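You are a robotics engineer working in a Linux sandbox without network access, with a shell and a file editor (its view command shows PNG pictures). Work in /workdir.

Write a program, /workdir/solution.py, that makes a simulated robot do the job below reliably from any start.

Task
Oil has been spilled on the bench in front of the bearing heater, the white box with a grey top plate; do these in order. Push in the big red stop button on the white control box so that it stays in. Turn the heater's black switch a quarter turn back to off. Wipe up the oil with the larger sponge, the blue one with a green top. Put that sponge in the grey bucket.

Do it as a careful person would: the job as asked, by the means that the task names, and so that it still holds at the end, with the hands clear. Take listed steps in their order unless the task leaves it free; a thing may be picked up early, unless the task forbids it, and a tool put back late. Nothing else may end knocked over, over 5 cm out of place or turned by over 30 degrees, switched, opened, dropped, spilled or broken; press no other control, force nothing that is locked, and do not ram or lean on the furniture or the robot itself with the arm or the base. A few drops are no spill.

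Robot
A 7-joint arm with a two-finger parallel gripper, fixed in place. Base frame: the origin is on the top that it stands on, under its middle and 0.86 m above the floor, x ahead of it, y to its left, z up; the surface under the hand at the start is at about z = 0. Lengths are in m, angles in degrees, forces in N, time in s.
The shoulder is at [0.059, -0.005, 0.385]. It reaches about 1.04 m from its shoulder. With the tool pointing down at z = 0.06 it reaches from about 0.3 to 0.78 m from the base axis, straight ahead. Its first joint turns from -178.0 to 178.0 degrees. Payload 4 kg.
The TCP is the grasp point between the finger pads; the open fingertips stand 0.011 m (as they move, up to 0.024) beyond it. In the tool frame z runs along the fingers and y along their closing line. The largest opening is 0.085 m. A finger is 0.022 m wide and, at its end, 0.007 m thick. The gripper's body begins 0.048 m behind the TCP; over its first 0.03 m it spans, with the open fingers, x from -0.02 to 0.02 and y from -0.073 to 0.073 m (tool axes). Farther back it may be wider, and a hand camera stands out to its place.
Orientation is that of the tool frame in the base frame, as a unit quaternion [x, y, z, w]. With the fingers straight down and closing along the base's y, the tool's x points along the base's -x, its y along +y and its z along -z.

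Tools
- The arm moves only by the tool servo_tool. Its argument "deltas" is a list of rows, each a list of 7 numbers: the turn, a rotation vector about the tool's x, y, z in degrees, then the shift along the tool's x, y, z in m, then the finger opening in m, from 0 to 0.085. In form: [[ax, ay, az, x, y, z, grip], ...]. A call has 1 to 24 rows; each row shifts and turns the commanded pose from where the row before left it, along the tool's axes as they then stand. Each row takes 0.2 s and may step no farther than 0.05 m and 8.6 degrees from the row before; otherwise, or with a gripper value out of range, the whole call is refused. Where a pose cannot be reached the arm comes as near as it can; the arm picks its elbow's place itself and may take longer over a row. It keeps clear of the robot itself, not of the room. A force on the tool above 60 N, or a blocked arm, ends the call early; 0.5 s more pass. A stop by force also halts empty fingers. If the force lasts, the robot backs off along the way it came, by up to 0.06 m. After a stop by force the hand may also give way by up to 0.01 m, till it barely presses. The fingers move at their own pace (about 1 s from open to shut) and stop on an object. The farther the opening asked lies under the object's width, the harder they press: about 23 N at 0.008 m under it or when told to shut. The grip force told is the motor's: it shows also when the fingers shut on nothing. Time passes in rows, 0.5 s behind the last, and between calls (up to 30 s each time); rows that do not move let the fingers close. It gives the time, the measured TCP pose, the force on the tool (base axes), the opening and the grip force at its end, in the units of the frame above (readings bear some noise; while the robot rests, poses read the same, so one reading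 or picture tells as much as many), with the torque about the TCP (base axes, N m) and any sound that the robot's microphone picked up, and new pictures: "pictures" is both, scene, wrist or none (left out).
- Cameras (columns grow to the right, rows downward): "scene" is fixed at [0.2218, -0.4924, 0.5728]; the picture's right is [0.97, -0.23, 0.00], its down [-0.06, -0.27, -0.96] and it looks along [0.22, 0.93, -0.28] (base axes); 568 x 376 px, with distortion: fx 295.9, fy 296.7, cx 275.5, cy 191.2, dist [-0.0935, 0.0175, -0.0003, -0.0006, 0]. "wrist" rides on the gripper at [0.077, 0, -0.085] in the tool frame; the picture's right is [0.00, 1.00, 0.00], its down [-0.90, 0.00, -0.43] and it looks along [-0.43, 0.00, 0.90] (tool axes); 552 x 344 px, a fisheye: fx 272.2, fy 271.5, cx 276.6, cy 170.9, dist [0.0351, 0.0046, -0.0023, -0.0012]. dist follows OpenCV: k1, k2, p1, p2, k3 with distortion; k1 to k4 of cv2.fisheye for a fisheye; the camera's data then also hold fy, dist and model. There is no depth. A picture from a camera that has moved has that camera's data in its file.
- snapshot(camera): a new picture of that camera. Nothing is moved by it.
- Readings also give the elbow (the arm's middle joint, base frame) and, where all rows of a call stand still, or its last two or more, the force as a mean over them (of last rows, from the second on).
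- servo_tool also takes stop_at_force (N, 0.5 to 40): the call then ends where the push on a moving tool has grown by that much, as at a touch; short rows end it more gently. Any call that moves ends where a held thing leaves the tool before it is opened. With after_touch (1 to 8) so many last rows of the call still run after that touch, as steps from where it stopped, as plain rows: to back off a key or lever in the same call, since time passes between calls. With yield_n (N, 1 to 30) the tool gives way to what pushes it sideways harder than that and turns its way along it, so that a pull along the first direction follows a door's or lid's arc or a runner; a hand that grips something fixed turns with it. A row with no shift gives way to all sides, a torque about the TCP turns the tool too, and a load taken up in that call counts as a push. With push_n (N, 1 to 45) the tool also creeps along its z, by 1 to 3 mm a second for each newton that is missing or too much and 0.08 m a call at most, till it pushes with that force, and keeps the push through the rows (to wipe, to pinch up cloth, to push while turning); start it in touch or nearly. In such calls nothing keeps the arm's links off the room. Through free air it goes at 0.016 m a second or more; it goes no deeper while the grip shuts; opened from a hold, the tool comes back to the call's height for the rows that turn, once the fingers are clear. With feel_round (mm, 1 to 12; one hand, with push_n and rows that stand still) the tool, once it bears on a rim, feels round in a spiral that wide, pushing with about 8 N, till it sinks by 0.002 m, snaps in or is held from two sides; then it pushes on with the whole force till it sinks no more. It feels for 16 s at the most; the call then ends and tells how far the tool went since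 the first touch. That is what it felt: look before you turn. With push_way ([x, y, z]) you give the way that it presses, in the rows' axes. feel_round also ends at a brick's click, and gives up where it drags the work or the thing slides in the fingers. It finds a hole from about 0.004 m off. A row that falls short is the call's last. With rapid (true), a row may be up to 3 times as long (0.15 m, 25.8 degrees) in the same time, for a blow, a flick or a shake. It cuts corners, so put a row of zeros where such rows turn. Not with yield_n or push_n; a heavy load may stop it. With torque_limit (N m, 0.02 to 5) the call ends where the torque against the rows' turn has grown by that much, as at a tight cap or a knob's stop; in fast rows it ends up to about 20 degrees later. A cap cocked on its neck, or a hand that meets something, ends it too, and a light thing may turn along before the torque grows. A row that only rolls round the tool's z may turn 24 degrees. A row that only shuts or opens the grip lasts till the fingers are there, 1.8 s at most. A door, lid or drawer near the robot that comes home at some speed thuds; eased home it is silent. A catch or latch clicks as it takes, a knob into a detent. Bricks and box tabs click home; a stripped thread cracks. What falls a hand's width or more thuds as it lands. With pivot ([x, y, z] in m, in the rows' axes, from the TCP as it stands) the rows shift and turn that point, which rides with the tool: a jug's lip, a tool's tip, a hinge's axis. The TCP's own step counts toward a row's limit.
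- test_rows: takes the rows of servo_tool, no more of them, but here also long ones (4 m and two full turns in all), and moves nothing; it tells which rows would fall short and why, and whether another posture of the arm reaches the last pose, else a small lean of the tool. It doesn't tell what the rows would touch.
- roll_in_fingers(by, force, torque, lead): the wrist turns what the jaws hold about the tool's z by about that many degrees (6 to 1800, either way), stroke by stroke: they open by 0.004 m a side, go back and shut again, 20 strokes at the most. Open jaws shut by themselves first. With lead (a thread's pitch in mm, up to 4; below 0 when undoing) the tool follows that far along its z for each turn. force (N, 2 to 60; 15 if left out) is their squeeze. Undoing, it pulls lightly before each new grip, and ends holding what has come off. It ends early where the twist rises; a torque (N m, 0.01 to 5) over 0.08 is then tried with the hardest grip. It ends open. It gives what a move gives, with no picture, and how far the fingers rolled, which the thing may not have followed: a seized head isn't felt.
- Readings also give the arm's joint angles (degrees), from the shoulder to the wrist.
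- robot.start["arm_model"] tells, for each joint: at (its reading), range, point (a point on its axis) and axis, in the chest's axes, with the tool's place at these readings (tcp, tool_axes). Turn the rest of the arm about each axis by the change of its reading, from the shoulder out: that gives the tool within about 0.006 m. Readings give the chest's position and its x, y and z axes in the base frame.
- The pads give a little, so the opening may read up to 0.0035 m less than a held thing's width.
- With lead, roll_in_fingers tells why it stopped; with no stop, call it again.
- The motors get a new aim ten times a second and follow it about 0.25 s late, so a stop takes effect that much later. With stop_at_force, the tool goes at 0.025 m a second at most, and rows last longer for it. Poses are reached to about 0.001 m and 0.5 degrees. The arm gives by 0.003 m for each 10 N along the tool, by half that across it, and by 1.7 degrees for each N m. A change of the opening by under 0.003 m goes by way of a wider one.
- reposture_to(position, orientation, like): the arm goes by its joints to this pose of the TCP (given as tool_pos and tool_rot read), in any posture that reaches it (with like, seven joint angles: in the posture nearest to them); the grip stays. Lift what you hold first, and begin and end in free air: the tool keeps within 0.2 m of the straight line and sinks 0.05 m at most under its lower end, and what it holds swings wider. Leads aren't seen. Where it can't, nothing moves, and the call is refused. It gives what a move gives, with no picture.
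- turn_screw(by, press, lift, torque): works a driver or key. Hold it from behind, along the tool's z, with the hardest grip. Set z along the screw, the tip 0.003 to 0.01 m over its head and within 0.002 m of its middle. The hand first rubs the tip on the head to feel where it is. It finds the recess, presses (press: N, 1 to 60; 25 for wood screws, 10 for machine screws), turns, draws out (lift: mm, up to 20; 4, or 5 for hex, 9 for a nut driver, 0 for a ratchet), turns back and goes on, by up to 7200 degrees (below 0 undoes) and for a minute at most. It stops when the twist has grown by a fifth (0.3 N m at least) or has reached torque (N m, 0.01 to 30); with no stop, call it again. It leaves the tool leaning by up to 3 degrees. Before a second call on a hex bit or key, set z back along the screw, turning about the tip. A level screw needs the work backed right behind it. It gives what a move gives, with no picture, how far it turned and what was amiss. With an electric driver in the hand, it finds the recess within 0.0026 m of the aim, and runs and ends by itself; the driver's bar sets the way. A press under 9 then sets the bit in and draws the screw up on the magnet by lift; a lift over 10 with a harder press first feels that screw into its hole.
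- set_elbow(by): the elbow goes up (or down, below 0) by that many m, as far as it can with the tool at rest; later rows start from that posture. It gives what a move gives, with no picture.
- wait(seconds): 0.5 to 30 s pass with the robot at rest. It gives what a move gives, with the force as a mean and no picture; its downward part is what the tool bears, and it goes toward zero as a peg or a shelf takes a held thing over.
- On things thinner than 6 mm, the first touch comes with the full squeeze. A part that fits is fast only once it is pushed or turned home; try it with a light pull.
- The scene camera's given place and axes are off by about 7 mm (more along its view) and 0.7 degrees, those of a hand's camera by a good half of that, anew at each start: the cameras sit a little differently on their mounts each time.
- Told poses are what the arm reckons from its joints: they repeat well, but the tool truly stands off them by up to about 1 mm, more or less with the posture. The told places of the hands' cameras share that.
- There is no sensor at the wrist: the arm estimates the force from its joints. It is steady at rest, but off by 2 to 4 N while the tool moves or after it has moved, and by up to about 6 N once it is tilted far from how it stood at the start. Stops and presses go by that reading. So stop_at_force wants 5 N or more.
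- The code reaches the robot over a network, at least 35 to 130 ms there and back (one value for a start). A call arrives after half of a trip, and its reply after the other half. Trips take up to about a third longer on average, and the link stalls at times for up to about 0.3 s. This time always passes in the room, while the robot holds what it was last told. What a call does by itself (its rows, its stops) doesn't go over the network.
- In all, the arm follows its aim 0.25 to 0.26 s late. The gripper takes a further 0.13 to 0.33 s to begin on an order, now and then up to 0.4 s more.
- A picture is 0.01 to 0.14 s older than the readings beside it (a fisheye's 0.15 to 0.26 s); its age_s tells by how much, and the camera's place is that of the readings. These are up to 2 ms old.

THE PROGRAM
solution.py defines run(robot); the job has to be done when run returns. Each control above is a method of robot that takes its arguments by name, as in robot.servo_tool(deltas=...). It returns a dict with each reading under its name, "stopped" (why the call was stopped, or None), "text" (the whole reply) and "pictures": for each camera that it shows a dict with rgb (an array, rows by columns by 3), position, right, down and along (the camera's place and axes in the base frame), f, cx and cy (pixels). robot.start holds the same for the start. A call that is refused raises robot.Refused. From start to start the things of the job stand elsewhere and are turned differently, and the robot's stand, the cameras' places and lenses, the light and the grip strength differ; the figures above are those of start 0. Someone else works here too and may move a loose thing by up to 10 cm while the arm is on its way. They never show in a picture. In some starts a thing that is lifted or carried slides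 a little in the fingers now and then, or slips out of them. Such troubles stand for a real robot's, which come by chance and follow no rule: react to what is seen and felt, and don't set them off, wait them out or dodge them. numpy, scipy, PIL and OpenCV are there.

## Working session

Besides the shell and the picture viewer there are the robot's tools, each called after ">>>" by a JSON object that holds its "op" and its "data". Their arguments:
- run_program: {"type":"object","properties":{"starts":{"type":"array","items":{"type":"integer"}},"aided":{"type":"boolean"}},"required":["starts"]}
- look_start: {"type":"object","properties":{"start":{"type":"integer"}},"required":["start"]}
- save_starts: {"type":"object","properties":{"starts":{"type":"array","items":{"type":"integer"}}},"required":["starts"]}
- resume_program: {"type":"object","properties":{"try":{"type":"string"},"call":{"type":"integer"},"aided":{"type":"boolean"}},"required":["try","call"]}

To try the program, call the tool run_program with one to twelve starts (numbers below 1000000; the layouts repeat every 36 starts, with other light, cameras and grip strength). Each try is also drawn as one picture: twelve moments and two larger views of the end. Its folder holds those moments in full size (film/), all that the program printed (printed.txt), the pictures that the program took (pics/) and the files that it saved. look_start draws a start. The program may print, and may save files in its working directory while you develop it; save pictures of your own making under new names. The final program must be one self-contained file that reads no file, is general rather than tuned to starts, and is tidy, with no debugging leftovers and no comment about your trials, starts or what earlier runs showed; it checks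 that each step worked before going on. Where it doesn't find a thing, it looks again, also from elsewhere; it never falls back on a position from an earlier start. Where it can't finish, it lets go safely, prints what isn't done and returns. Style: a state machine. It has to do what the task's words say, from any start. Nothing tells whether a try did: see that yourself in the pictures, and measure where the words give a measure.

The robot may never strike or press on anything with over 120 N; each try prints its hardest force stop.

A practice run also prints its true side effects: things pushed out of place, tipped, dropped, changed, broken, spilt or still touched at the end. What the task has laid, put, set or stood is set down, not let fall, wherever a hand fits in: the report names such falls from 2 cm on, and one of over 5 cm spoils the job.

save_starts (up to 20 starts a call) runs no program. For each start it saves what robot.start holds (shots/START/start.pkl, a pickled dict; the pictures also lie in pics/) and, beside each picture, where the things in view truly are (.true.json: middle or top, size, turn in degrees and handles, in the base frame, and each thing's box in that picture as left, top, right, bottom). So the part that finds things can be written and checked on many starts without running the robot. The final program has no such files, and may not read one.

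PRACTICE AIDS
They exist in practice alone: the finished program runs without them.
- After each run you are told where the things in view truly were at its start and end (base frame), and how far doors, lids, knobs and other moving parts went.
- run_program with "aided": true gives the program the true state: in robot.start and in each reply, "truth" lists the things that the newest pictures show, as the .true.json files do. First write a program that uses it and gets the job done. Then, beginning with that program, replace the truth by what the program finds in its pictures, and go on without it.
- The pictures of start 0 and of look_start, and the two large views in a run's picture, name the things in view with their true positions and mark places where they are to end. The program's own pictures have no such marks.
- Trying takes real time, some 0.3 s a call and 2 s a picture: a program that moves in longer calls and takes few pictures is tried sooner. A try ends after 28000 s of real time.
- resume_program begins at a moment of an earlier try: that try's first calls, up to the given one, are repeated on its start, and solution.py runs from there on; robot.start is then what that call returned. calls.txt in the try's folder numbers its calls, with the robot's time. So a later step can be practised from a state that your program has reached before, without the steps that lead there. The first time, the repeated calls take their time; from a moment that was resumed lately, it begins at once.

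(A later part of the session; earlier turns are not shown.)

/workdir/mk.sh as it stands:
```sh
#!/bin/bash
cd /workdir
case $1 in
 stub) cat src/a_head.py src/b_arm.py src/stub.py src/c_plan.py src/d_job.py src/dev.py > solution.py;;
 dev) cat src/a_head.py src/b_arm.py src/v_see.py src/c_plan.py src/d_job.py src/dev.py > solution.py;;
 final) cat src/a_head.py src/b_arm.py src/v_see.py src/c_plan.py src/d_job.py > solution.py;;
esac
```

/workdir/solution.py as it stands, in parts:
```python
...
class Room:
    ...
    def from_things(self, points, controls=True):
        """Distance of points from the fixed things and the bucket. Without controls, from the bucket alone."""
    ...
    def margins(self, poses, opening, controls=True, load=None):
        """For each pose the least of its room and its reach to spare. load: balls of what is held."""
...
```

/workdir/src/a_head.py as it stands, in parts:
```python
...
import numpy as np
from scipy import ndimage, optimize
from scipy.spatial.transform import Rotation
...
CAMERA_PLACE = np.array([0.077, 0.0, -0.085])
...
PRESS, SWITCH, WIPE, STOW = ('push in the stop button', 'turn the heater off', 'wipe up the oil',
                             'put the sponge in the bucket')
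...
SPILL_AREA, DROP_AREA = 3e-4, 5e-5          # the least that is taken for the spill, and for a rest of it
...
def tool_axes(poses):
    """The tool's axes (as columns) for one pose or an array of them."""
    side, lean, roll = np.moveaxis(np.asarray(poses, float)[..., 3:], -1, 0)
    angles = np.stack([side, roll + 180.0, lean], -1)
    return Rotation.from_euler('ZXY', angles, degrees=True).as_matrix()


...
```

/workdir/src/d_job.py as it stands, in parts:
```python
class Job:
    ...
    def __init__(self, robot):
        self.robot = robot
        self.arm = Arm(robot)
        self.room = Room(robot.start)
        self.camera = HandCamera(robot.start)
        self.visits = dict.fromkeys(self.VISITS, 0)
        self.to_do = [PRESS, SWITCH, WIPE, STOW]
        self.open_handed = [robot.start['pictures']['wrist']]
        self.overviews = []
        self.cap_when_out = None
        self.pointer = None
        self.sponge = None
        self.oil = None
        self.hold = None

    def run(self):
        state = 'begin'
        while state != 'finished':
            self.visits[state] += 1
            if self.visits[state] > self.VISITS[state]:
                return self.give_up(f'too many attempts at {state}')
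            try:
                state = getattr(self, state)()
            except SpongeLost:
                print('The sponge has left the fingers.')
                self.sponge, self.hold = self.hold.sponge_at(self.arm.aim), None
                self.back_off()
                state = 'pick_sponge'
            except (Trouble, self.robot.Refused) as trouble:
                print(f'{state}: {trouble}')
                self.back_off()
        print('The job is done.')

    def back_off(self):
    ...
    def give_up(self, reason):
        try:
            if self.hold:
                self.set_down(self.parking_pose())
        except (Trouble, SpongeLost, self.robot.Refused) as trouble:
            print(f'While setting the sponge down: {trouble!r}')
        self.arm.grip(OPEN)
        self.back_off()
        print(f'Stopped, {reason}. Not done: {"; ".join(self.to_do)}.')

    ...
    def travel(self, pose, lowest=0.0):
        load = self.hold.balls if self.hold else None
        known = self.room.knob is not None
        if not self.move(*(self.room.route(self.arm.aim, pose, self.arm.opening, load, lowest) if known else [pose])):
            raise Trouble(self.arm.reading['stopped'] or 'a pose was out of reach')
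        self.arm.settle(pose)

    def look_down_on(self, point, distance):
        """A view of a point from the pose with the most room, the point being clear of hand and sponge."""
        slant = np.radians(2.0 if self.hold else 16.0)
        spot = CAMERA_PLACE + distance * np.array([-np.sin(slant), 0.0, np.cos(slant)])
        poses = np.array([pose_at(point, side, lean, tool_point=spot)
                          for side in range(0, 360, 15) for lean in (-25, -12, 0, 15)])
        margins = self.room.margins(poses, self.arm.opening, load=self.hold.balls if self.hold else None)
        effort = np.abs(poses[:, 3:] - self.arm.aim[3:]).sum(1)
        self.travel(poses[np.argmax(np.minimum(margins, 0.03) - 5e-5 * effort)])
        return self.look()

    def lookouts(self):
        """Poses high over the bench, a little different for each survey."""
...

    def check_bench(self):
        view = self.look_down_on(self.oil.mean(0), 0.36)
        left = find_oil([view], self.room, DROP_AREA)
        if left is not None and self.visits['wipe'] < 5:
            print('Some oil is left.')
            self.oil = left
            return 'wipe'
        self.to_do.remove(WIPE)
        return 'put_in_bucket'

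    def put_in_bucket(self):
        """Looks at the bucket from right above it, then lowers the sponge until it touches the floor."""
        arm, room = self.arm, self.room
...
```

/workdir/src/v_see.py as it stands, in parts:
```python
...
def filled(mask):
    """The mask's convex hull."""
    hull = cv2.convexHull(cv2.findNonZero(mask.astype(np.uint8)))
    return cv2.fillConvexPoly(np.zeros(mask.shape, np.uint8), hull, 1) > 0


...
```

```bash
cd /workdir && cat src/v_see.py
```

```text
class HandCamera:
    """The hand camera's lens, its colour cast, and by how much it sits off its given place."""

    def __init__(self, start):
        picture = start['pictures']['wrist']
        self.focal = np.array([picture['f'], picture['fy']])
        self.centre = np.array([picture['cx'], picture['cy']])
        self.distortion = np.array(picture['dist'][:4], float)
        axes = np.array([picture['right'], picture['down'], picture['along']])
        self.tool_turn = axes @ Rotation.from_quat(start['tool_rot']).as_matrix()
        self.tool_place = axes @ (np.array(start['tool_pos']) - picture['position'])
        self.offset = np.zeros(3)
        self.gains = np.ones(3)
        rows, columns = np.indices(picture['rgb'].shape[:2])
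        self.rays = self.unproject(np.stack([columns, rows], -1))

    def stretch(self, angle):
        return 1.0 + sum(k * angle ** (2 * power + 2) for power, k in enumerate(self.distortion))

    def project(self, points):
        aside = np.hypot(points[..., 0], points[..., 1]) + 1e-12
        angle = np.arctan2(aside, points[..., 2])
        return points[..., :2] * (angle * self.stretch(angle) / aside)[..., None] * self.focal + self.centre

    def unproject(self, pixels):
        flat = (pixels - self.centre) / self.focal
        angle = seen = np.linalg.norm(flat, axis=-1, keepdims=True) + 1e-12
        for _ in range(6):
            angle = seen / self.stretch(angle)
        return np.concatenate([flat * np.sin(angle) / seen, np.cos(angle)], -1)

    def from_tool(self, points):
        return points @ self.tool_turn.T + self.tool_place - self.offset

    def calibrate(self, pictures):
        """Takes the colour cast from the bench, and the offset from the open fingertips' outline."""
        colours = np.concatenate([picture['rgb'][::3, ::3].reshape(-1, 3) for picture in pictures]).astype(float)
        top = colours.max(1)
        pale = colours[(top > np.median(top)) & (top < 248) & (np.ptp(colours, axis=1) < 0.25 * top)]
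        self.gains = np.median(pale.mean(1, keepdims=True) / pale, axis=0)

        x, y, z = PAD_HALF_WIDTH, OPEN / 2, fingertip(OPEN)
        corners = np.array([(x, y + PAD_THICKNESS, z), (x, y, z), (-x, y, z), (-x, y, z - 0.012)])
        edges = [np.linspace(a, b, 9)[1:-1] * [1, s, 1] for s in (-1, 1) for a, b in zip(corners, corners[1:])]
        points = self.from_tool(np.array(edges)) + self.offset
        runs = self.project(points[:, -1]) - self.project(points[:, 0])
        outward = np.repeat([1, -1], 3)[:, None] * runs[:, ::-1] * [1, -1] / np.linalg.norm(runs, axis=1, keepdims=True)
        shades = [np.log(cv2.GaussianBlur(picture['rgb'].mean(2), (0, 0), 0.7) + 10.0) for picture in pictures]

        def contrast(offsets):
            pixels = self.project(points - offsets[:, None, None])
            steps = [sample(shade, pixels + 1.5 * outward[:, None]) - sample(shade, pixels - 1.5 * outward[:, None])
                     for shade in shades]
            return np.tanh(np.array(steps) / 0.6).mean((0, 2, 3))

        self.offset = np.zeros(3)
        for step, count in ((0.001, 10), (0.0003, 4)):
            offsets = self.offset + step * np.array(list(itertools.product(range(-count, count + 1), repeat=3)))
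            self.offset = offsets[np.argmax(contrast(offsets))]

    def unhidden(self, opening):
        """The pixels that the hand does not cover."""
        balls = [ball for ball in Room.hand_balls(opening) if ball[2] > -0.06] + [(0.0, 0.0, -0.066, 0.024)]
        clear = self.rays[..., 2] > 0.46
        for *middle, radius in balls:
            middle = self.from_tool(np.array(middle))
            clear &= self.rays @ middle < np.sqrt(middle @ middle - (radius + 0.004) ** 2)
        return clear


def sample(image, pixels):
    """The image's values at these places, 0 outside it."""
    flat = pixels.reshape(len(pixels), -1, 2).astype(np.float32)
    values = cv2.remap(image.astype(np.float32), flat, None, cv2.INTER_LINEAR)
    return values.reshape(pixels.shape[:-1] + image.shape[2:])


def blobs(mask, least):
    """The mask's connected parts of at least so many pixels, the largest first."""
    labels, _ = ndimage.label(mask)
    sizes = np.bincount(labels.ravel())
    return [labels == label for label in np.argsort(-sizes) if label and sizes[label] >= least]


def filled(mask):
    """The mask's convex hull."""
    hull = cv2.convexHull(cv2.findNonZero(mask.astype(np.uint8)))
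    return cv2.fillConvexPoly(np.zeros(mask.shape, np.uint8), hull, 1) > 0


def grid(middle, first, second, half, pixel):
    """Points of a square in a plane. Rows run along the first direction, columns along the second."""
    steps = pixel * np.arange(-round(half / pixel), round(half / pixel) + 1)
    return middle + steps[:, None, None] * first + steps[None, :, None] * second


class View:
    """A picture of the hand camera with the colour cast taken out, and where it was taken from."""

    def __init__(self, picture, camera, opening):
        self.camera = camera
        self.axes = np.array([picture['right'], picture['down'], picture['along']])
        self.place = picture['position'] + camera.offset @ self.axes
        self.clear = camera.unhidden(opening)
        raw = picture['rgb'].astype(np.float32)
        burnt = np.clip((raw.min(2, keepdims=True) - 225.0) / 25.0, 0.0, 1.0)
        self.rgb = cv2.GaussianBlur(raw * (camera.gains + burnt * (1.0 - camera.gains)), (0, 0), 0.7)
        self.shade = np.log((self.rgb.mean(2) + 10.0) / (np.percentile(self.rgb.mean(2)[self.clear], 70) + 10.0))
        r, g, b = np.moveaxis(self.rgb, 2, 0)
        self.red = (r - np.maximum(g, b) > 0.3 * r + 10.0) & (g - b < 0.35 * (r - g))
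        self.yellow = (np.minimum(r, g) - b > 0.3 * g + 8.0) & (r > 0.95 * g) & (r < 1.5 * g)
        self.green = (2 * g - r - b > 0.2 * g + 10.0) & (g - r > 0.14 * g + 4.0) & (g - b > 0.05 * g)
        self.blue = (b - r > 0.22 * b + 6.0) & (b > 0.95 * g)

    def at(self, image, points):
        """The image's values where these points show."""
        return sample(image, self.camera.project((points - self.place) @ self.axes.T))

    def on_level(self, ray, z):
        return self.place + ray * (z - self.place[2]) / min(ray[2], -0.05)

    def middle_of(self, mask, z):
        """Where a blob lies if it is at this height, and how large it is across the line of sight."""
        point = self.on_level(self.camera.rays[mask].mean(0) @ self.axes, z)
        return point, mask.sum() * np.sum((point - self.place) ** 2) / self.camera.focal.prod()

    def match(self, evidence, point, models, half, pixel, stencil):
        """Slides each model's stencil over the evidence around a point.

        A model is a list of convex parts, each given by its corners' offsets from the point.
        Gives the best score, the index of its model and the line of sight to its place.
        """
        sight = unit(point - self.place)
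        first = unit(np.cross(sight, self.axes[0]))
        second = np.cross(sight, first)
        points = grid(point, first, second, half, pixel)
        patch = self.at(evidence * self.clear, points)
        size = max(np.linalg.norm(part, axis=1).max() for model in models for part in model)
        border = int(1.15 * size / pixel) + 7
        results = []
        for index, model in enumerate(models):
            shapes = []
            for part in model:
                rays = point + part - self.place
                flat = rays / (rays @ sight)[:, None] * np.linalg.norm(point - self.place) @ np.c_[second, first]
                hull = cv2.convexHull(np.round(48 * (flat / pixel + border) + 16).astype(np.int32))
                shape = cv2.fillConvexPoly(np.zeros((6 * border + 3,) * 2, np.float32), hull, 1.0, shift=4)
                shapes.append(cv2.resize(shape, (2 * border + 1,) * 2, interpolation=cv2.INTER_AREA))
            scores = cv2.matchTemplate(patch, stencil(shapes).astype(np.float32), cv2.TM_CCORR)
            row, column = np.unravel_index(np.argmax(scores), scores.shape)
            results.append((float(scores.max()), index, unit(points[row + border, column + border] - self.place)))
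        return max(results, key=lambda result: result[0])


def rims(shape, width):
    """Weights just inside and just outside a shape's outline, each adding up to 1."""
    edge = shape - cv2.GaussianBlur(shape, (0, 0), width)
    return np.maximum(edge, 0) / np.maximum(edge, 0).sum(), np.minimum(edge, 0) / np.minimum(edge, 0).sum()


def box_corners(size):
    return np.array(list(itertools.product((-0.5, 0.5), repeat=3))) * size


# The stop button and the switch

def stop_buttons(view):
    """Big red caps on a yellow ground: each cap's middle and that of its ground."""
    found = []
    for blob in blobs(view.red & view.clear, 25):
        cap, area = view.middle_of(filled(blob), BUTTON_HEIGHT)
        near = ndimage.distance_transform_edt(~blob) < 1.2 * np.sqrt(blob.sum())
        if 0.3 < area / (np.pi * BUTTON_RADIUS ** 2) < 1.4 and (view.yellow & near).sum() > 0.15 * blob.sum():
            found.append((cap, view.middle_of(view.yellow & near, BUTTON_HEIGHT)[0]))
    return found


def fit_button(view, guess):
    return next((cap for cap, _ in stop_buttons(view) if np.linalg.norm(cap - guess) < 0.04), None)


def edge_direction(view, point, rough):
    """The direction, nearest to a rough one, to which most straight edges around a point run square."""
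    points = grid(point, direction(0.0), direction(90.0), 0.22, 0.002)
    shade = view.at(view.shade, points)
    x, y = (ndimage.gaussian_filter(shade, 1.5, order) for order in ((1, 0), (0, 1)))
    weights = np.minimum(np.hypot(x, y), 0.1) ** 2 * ndimage.binary_erosion(view.at(view.clear, points) > 0.99, iterations=5)
    votes, _ = np.histogram(np.degrees(np.arctan2(y, x)) % 90.0, 360, (0.0, 90.0), weights=weights)
    angle = 0.25 * (np.argmax(ndimage.gaussian_filter1d(votes, 8.0, mode='wrap')) + 0.5)
    return rough + wrapped(4.0 * (angle - rough)) / 4.0


def find_knob(view, button, inward):
    """The knob's pivot: a small black spot, a little nearer than the button, with the heater's pale top behind it."""
    axes, pixel = level_axes(inward), 0.002
    points = grid(at_height(button, KNOB_HEIGHT), axes[0], axes[1], 0.36, pixel)
    shade, clear = view.at(view.shade, points), view.at(view.clear, points) > 0.99
    coloured = view.at(view.green | view.blue | view.yellow | view.red, points) > 0.5
    black = ((shade < -0.6) & ~coloured | ~clear).astype(float)
    pale = ((ndimage.minimum_filter(shade, 3) > -0.55) & ~coloured & clear).astype(float)
    spot = ndimage.uniform_filter(black, (9, 13)) - 1.5 * ndimage.uniform_filter(black, (25, 33))
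    outline = ndimage.uniform_filter(ndimage.gaussian_gradient_magnitude(shade, 1.0), (15, 21))
    behind = ndimage.shift(ndimage.uniform_filter(pale, (40, 24)), (-36, 0), order=0) ** 2
    scores = np.maximum(spot, 0.0) * behind * (outline > 0.04) * (np.abs((points - button) @ axes[0] + 0.09) < 0.08)
    if scores.max() < 0.15:
        return None
    return points[np.unravel_index(np.argmax(scores), scores.shape)] + 0.5 * KNOB_DEPTH * axes[0]


def find_controls(views):
    """The inward direction of the controls' axes, the button's cap and the knob's pivot."""
    sightings = [(view, *button) for view in views for button in stop_buttons(view)]
    for view, cap, ground in sorted(sightings, key=lambda sighting: np.linalg.norm(sighting[1] - sighting[0].place)):
        inward = edge_direction(view, cap, float(compass(ground - cap)))
        knob = find_knob(view, cap, inward)
        if knob is not None:
            return inward, cap, knob
    return None


def pointer_direction(turn, axes):
    """Where the knob points when it is turned clockwise from upright."""
    return np.cos(np.radians(turn)) * axes[2] - np.sin(np.radians(turn)) * axes[1]


def sight_knob(view, guess, inward):
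    """The line of sight to the knob's pivot and the knob's turn, from its outline and its white mark."""
    axes = level_axes(inward)

    def model(turn):
        own = np.array([-axes[0], pointer_direction(turn, axes), pointer_direction(turn + 90.0, axes)])
        disc = [(depth, *(KNOB_RADIUS * direction(angle))[:2])
                for depth in (DISC_DEPTH / 2, DISC_DEPTH) for angle in range(0, 360, 15)]
        bar = list(itertools.product((DISC_DEPTH, KNOB_DEPTH), (-KNOB_RADIUS, KNOB_RADIUS),
                                     (-BAR_HALF_THICKNESS, BAR_HALF_THICKNESS)))
        mark = list(itertools.product((KNOB_DEPTH,), (0.003, KNOB_RADIUS - 0.0005), (-0.001, 0.001)))
        return [np.array(part) @ own for part in (disc, bar, mark)]

    def stencil(shapes):
        inside, outside = rims(np.maximum(shapes[0], shapes[1]), 2.5)
        on_mark, beside_mark = rims(shapes[2], 2.5)
        return outside - inside + 0.5 * (on_mark - beside_mark)

    turns = np.arange(-20.0, 111.0, 10.0)
    for half in (0.065, 0.048):
        score, index, ray = view.match(view.shade, guess, [model(turn) for turn in turns], half, 0.0005, stencil)
        turn, turns = turns[index], turns[index] + np.arange(-9.0, 9.1)
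        guess = view.on_level(ray, guess[2])
    return (ray, turn) if score > 0.18 else None


def fit_knob(views, guess, inward):
    """The knob's pivot, where the lines of sight meet, and its turn."""
    sights = [sight_knob(view, guess, inward) for view in views]
    if len(sights) < 2 or None in sights:
        return None
    across = [np.eye(3) - np.outer(ray, ray) for ray, _ in sights]
    rows = np.vstack([*across, UP])
    wanted = np.concatenate([*(matrix @ view.place for matrix, view in zip(across, views)), [KNOB_HEIGHT]])
    pivot = np.linalg.lstsq(rows, wanted, rcond=None)[0]
    return (pivot, sights[-1][1]) if np.abs(rows @ pivot - wanted).max() < 0.004 else None


# The bucket, the sponge and the oil

def find_bucket(views):
    """The middle of the bucket's foot, from the ring of its rim."""
    pixel, best, best_score = 0.003, None, 0.2
    offsets = grid(np.zeros(3), direction(0.0), direction(90.0), BUCKET_HANDLE_RADIUS, pixel)
    ring = np.abs(np.linalg.norm(offsets, axis=2) - RIM_RADIUS) < RIM_HALF_WIDTH
    doubled = np.radians(2 * compass(offsets))
    for view in views:
        points = grid(at_height(view.place, RIM_HEIGHT), direction(0.0), direction(90.0), 0.5, pixel)
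        clear = ndimage.binary_erosion(view.at(view.clear, points) > 0.99, iterations=3)
        x, y = (ndimage.gaussian_filter(view.at(view.shade, points), 0.8, order) for order in ((1, 0), (0, 1)))
        weight = clear / (x * x + y * y + 0.02 ** 2)
        scores = sum(cv2.filter2D(field * weight, -1, ring * wave(doubled) / ring.sum(), borderType=cv2.BORDER_CONSTANT)
                     for field, wave in ((x * x - y * y, np.cos), (2 * x * y, np.sin)))
        if scores.max() > best_score:
            peak = blobs(scores > 0.85 * scores.max(), 1)[0]
            best, best_score = at_height(np.average(points[peak], 0, scores[peak] - 0.85 * scores.max()), 0.0), scores.max()
    return best


def fit_sponge(view, blob, size):
    """How well the sponge, lying with this length, width and height, explains a blob, and where it lies then."""
    def stencil(shapes):
        inside, outside = rims(shapes[0], 2.5)
        return 0.35 * shapes[0] / shapes[0].sum() + 0.15 * inside - 0.5 * outside

    corners = np.vstack([box_corners(np.subtract(size, cut)) for cut in ((0.008, 0, 0), (0, 0.008, 0))])
    evidence = np.where(view.green | view.blue, 1.0, -1.0)
    middle, angles = view.middle_of(blob, size[2] / 2)[0], np.arange(0.0, 180.0, 10.0)
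    for half, pixel in ((0.115, 0.002), (0.085, 0.001)):
        score, index, ray = view.match(evidence, middle, [[corners @ level_axes(a)] for a in angles], half, pixel, stencil)
        middle, angle, angles = view.on_level(ray, size[2] / 2), angles[index], angles[index] + np.arange(-7.5, 7.6, 1.5)
    return score, Sponge(middle, angle, size)


def find_sponge(views):
    """The large sponge: green and blue, and filling an outline of its size."""
    best, best_score = None, 0.6
    for view in views:
        for blob in blobs(ndimage.binary_opening((view.green | view.blue) & view.clear, iterations=2), 150):
            middle, area = view.middle_of(blob, 0.02)
            if not 0.0028 < area < 0.014 or np.linalg.norm(middle) > 1.0:
                continue
            for size, doubt in ((SPONGE_FLAT, 0.0), (SPONGE_ON_EDGE, 0.08)):
                score, sponge = fit_sponge(view, blob, size)
                if score - doubt > best_score:
                    best, best_score = sponge, score - doubt
    return best


def held_shape(view):
    """The sponge's pixels before the fingers."""
    rays = view.camera.rays
    return (view.green | view.blue) & (np.abs(rays[..., 0]) < 0.36) & (rays[..., 1] < 0.1)


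def bench_front(room, pixel):
    """Points on the bench before the controls."""
    axes = level_axes(room.inward)
    points = grid(at_height(room.knob, 0.0), axes[0], axes[1], 0.32, pixel)
    return points[:len(points) // 2]


def find_oil(views, room, least):
    """Points all over the yellowish patches before the heater that cover at least this area."""
    pixel = 0.002
    points = bench_front(room, pixel)
    aside = (points - room.knob) @ level_axes(room.inward)[1]
    open_bench = (room.from_things(points) > 0.012) & (aside > -0.1) & (aside < 0.26)
    oil = np.zeros(points.shape[:2], bool)
    for view in views:
        solid = ndimage.binary_dilation(ndimage.binary_opening(view.green | view.blue), iterations=3)
        usable = open_bench & (view.at(view.clear & ~solid, points) > 0.99)
        r, g, b = np.moveaxis(view.at(view.rgb, points) + 1.0, 2, 0)
        if usable.any():
            tint = 1.0 - b / g
            oily = (tint > np.median(tint[usable]) + 0.08) & (tint < 0.5) & (r > 0.85 * g) & (r < 1.07 * g) & (g > 45.0)
            for blob in blobs(ndimage.binary_opening(oily & usable), least / pixel ** 2):
                oil |= filled(blob)
    return points[oil] if oil.any() else None


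def find_free_spot(views, room, oil):
    """A spot on the bare bench, clear of the oil and of the switch, with room around it for the hand."""
    pixel = 0.004
    points = bench_front(room, pixel)
    bare = np.zeros(points.shape[:2], bool)
    for view in views:
        edge = ndimage.gaussian_gradient_magnitude(view.shade, 1.0) > 0.05
        coloured = np.ptp(view.rgb, axis=2) > 0.15 * view.rgb.max(2) + 8.0
        sponge = np.zeros_like(edge)
        for blob in blobs(view.green | view.blue, 150):
            if view.middle_of(blob, 0.02)[1] > 0.0042:
                sponge |= ndimage.binary_dilation(blob, iterations=5)
        bare |= view.at(view.clear & (sponge | ~(edge | coloured | (view.shade < -1.0))), points) > 0.9
    clearance = pixel * ndimage.distance_transform_edt(np.pad(bare, 1))[1:-1, 1:-1]
    keep_off = [room.knob - 0.045 * direction(room.inward), *([] if oil is None else oil[::10])]
    for point, radius in zip(keep_off, itertools.chain([0.045], itertools.repeat(0.0))):
        clearance = np.minimum(clearance, np.linalg.norm(points[..., :2] - point[:2], axis=2) - radius)
    room_above = np.min([room.from_things(points + z * UP) for z in (0.05, 0.24)], axis=0)
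    scores = np.minimum(clearance, 0.075) + 0.5 * np.minimum(room_above, 0.12) - 0.03 * np.linalg.norm(points - room.knob, axis=2)
    return points[np.unravel_index(np.argmax(scores), scores.shape)]
```

```bash
cd /workdir && cp -r src src_bak_$(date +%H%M) && python3 - <<'EOF'
import re
p='src/d_job.py'; s=open(p).read()

s=s.replace('''        self.to_do = [PRESS, SWITCH, WIPE, STOW]
''','''        self.to_do = [PRESS, SWITCH, WIPE, STOW]
        self.failed = []
''')
s=s.replace('''        print('The job is done.')
''','''        print(f'Not done: {"; ".join(self.failed)}.' if self.failed else 'The job is done.')
''')
s=s.replace('''Not done: {"; ".join(self.to_do)}.')''','''Not done: {"; ".join(self.failed + self.to_do)}.')''')

s=s.replace('''        margins = self.room.margins(poses, self.arm.opening, load=self.hold.balls if self.hold else None)
        effort = np.abs(poses[:, 3:] - self.arm.aim[3:]).sum(1)
        self.travel(poses[np.argmax(np.minimum(margins, 0.03) - 5e-5 * effort)])
''','''        margins = self.room.margins(poses, self.arm.opening, load=self.hold.balls if self.hold else None)
        lines = np.linspace(point, poses[:, :3] + tool_axes(poses) @ CAMERA_PLACE, 16)[3:]
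        in_sight = self.room.from_things(lines).min(0)
        effort = np.abs(poses[:, 3:] - self.arm.aim[3:]).sum(1)
        self.travel(poses[np.argmax(np.minimum(margins, 0.03) + 0.3 * np.clip(in_sight, 0.0, 0.05) - 5e-5 * effort)])
''')
s=s.replace('''        """A view of a point from the pose with the most room, the point being clear of hand and sponge."""''',
'''        """A view of a point from a pose with room, such that neither hand, sponge nor things hide it."""''')

s=s.replace('''    def check_bench(self):
        view = self.look_down_on(self.oil.mean(0), 0.36)
        left = find_oil([view], self.room, DROP_AREA)
        if left is not None and self.visits['wipe'] < 5:
            print('Some oil is left.')
            self.oil = left
            return 'wipe'
        self.to_do.remove(WIPE)
''','''    def check_bench(self):
        """Looks for oil in and around the wiped patch."""
        view = self.look_down_on(self.oil.mean(0), 0.36)
        left = find_oil([view], self.room, DROP_AREA, near=self.oil)
        if left is not None:
            print('Some oil is left.')
            if self.visits['check_bench'] < 5:
                self.oil = left
                return 'wipe'
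            self.failed.append(WIPE)
        self.to_do.remove(WIPE)
''')
open(p,'w').write(s)

p='src/v_see.py'; s=open(p).read()
s=s.replace('''def find_oil(views, room, least):
    """Points all over the yellowish patches before the heater that cover at least this area."""''',
'''def find_oil(views, room, least, near=None):
    """Points all over the yellowish patches before the heater that cover at least this area.

    Given near, only the patches in and around those points count.
    """''')
s=s.replace('''                oil |= filled(blob)
''','''                if near is None or np.linalg.norm(near - points[blob].mean(0), axis=1).min() < 0.05:
                    oil |= filled(blob)
''')
open(p,'w').write(s)

p='src/a_head.py'; s=open(p).read()
s=s.replace('from scipy import ndimage, optimize','from scipy import ndimage')
open(p,'w').write(s)
EOF
./mk.sh final; grep -n optimize solution.py; python3 -m pyflakes solution.py 2>&1 | head; awk 'length>120{print FILENAME": "FNR": "length}' src/[abcdv]_*.py; ./mk.sh dev
```

```text
python3.13: No module named pyflakes
src/c_plan.py: 91: 121
src/c_plan.py: 119: 124
src/v_see.py: 187: 125
src/v_see.py: 281: 124
src/v_see.py: 295: 123
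src/v_see.py: 296: 121
src/v_see.py: 369: 130
```

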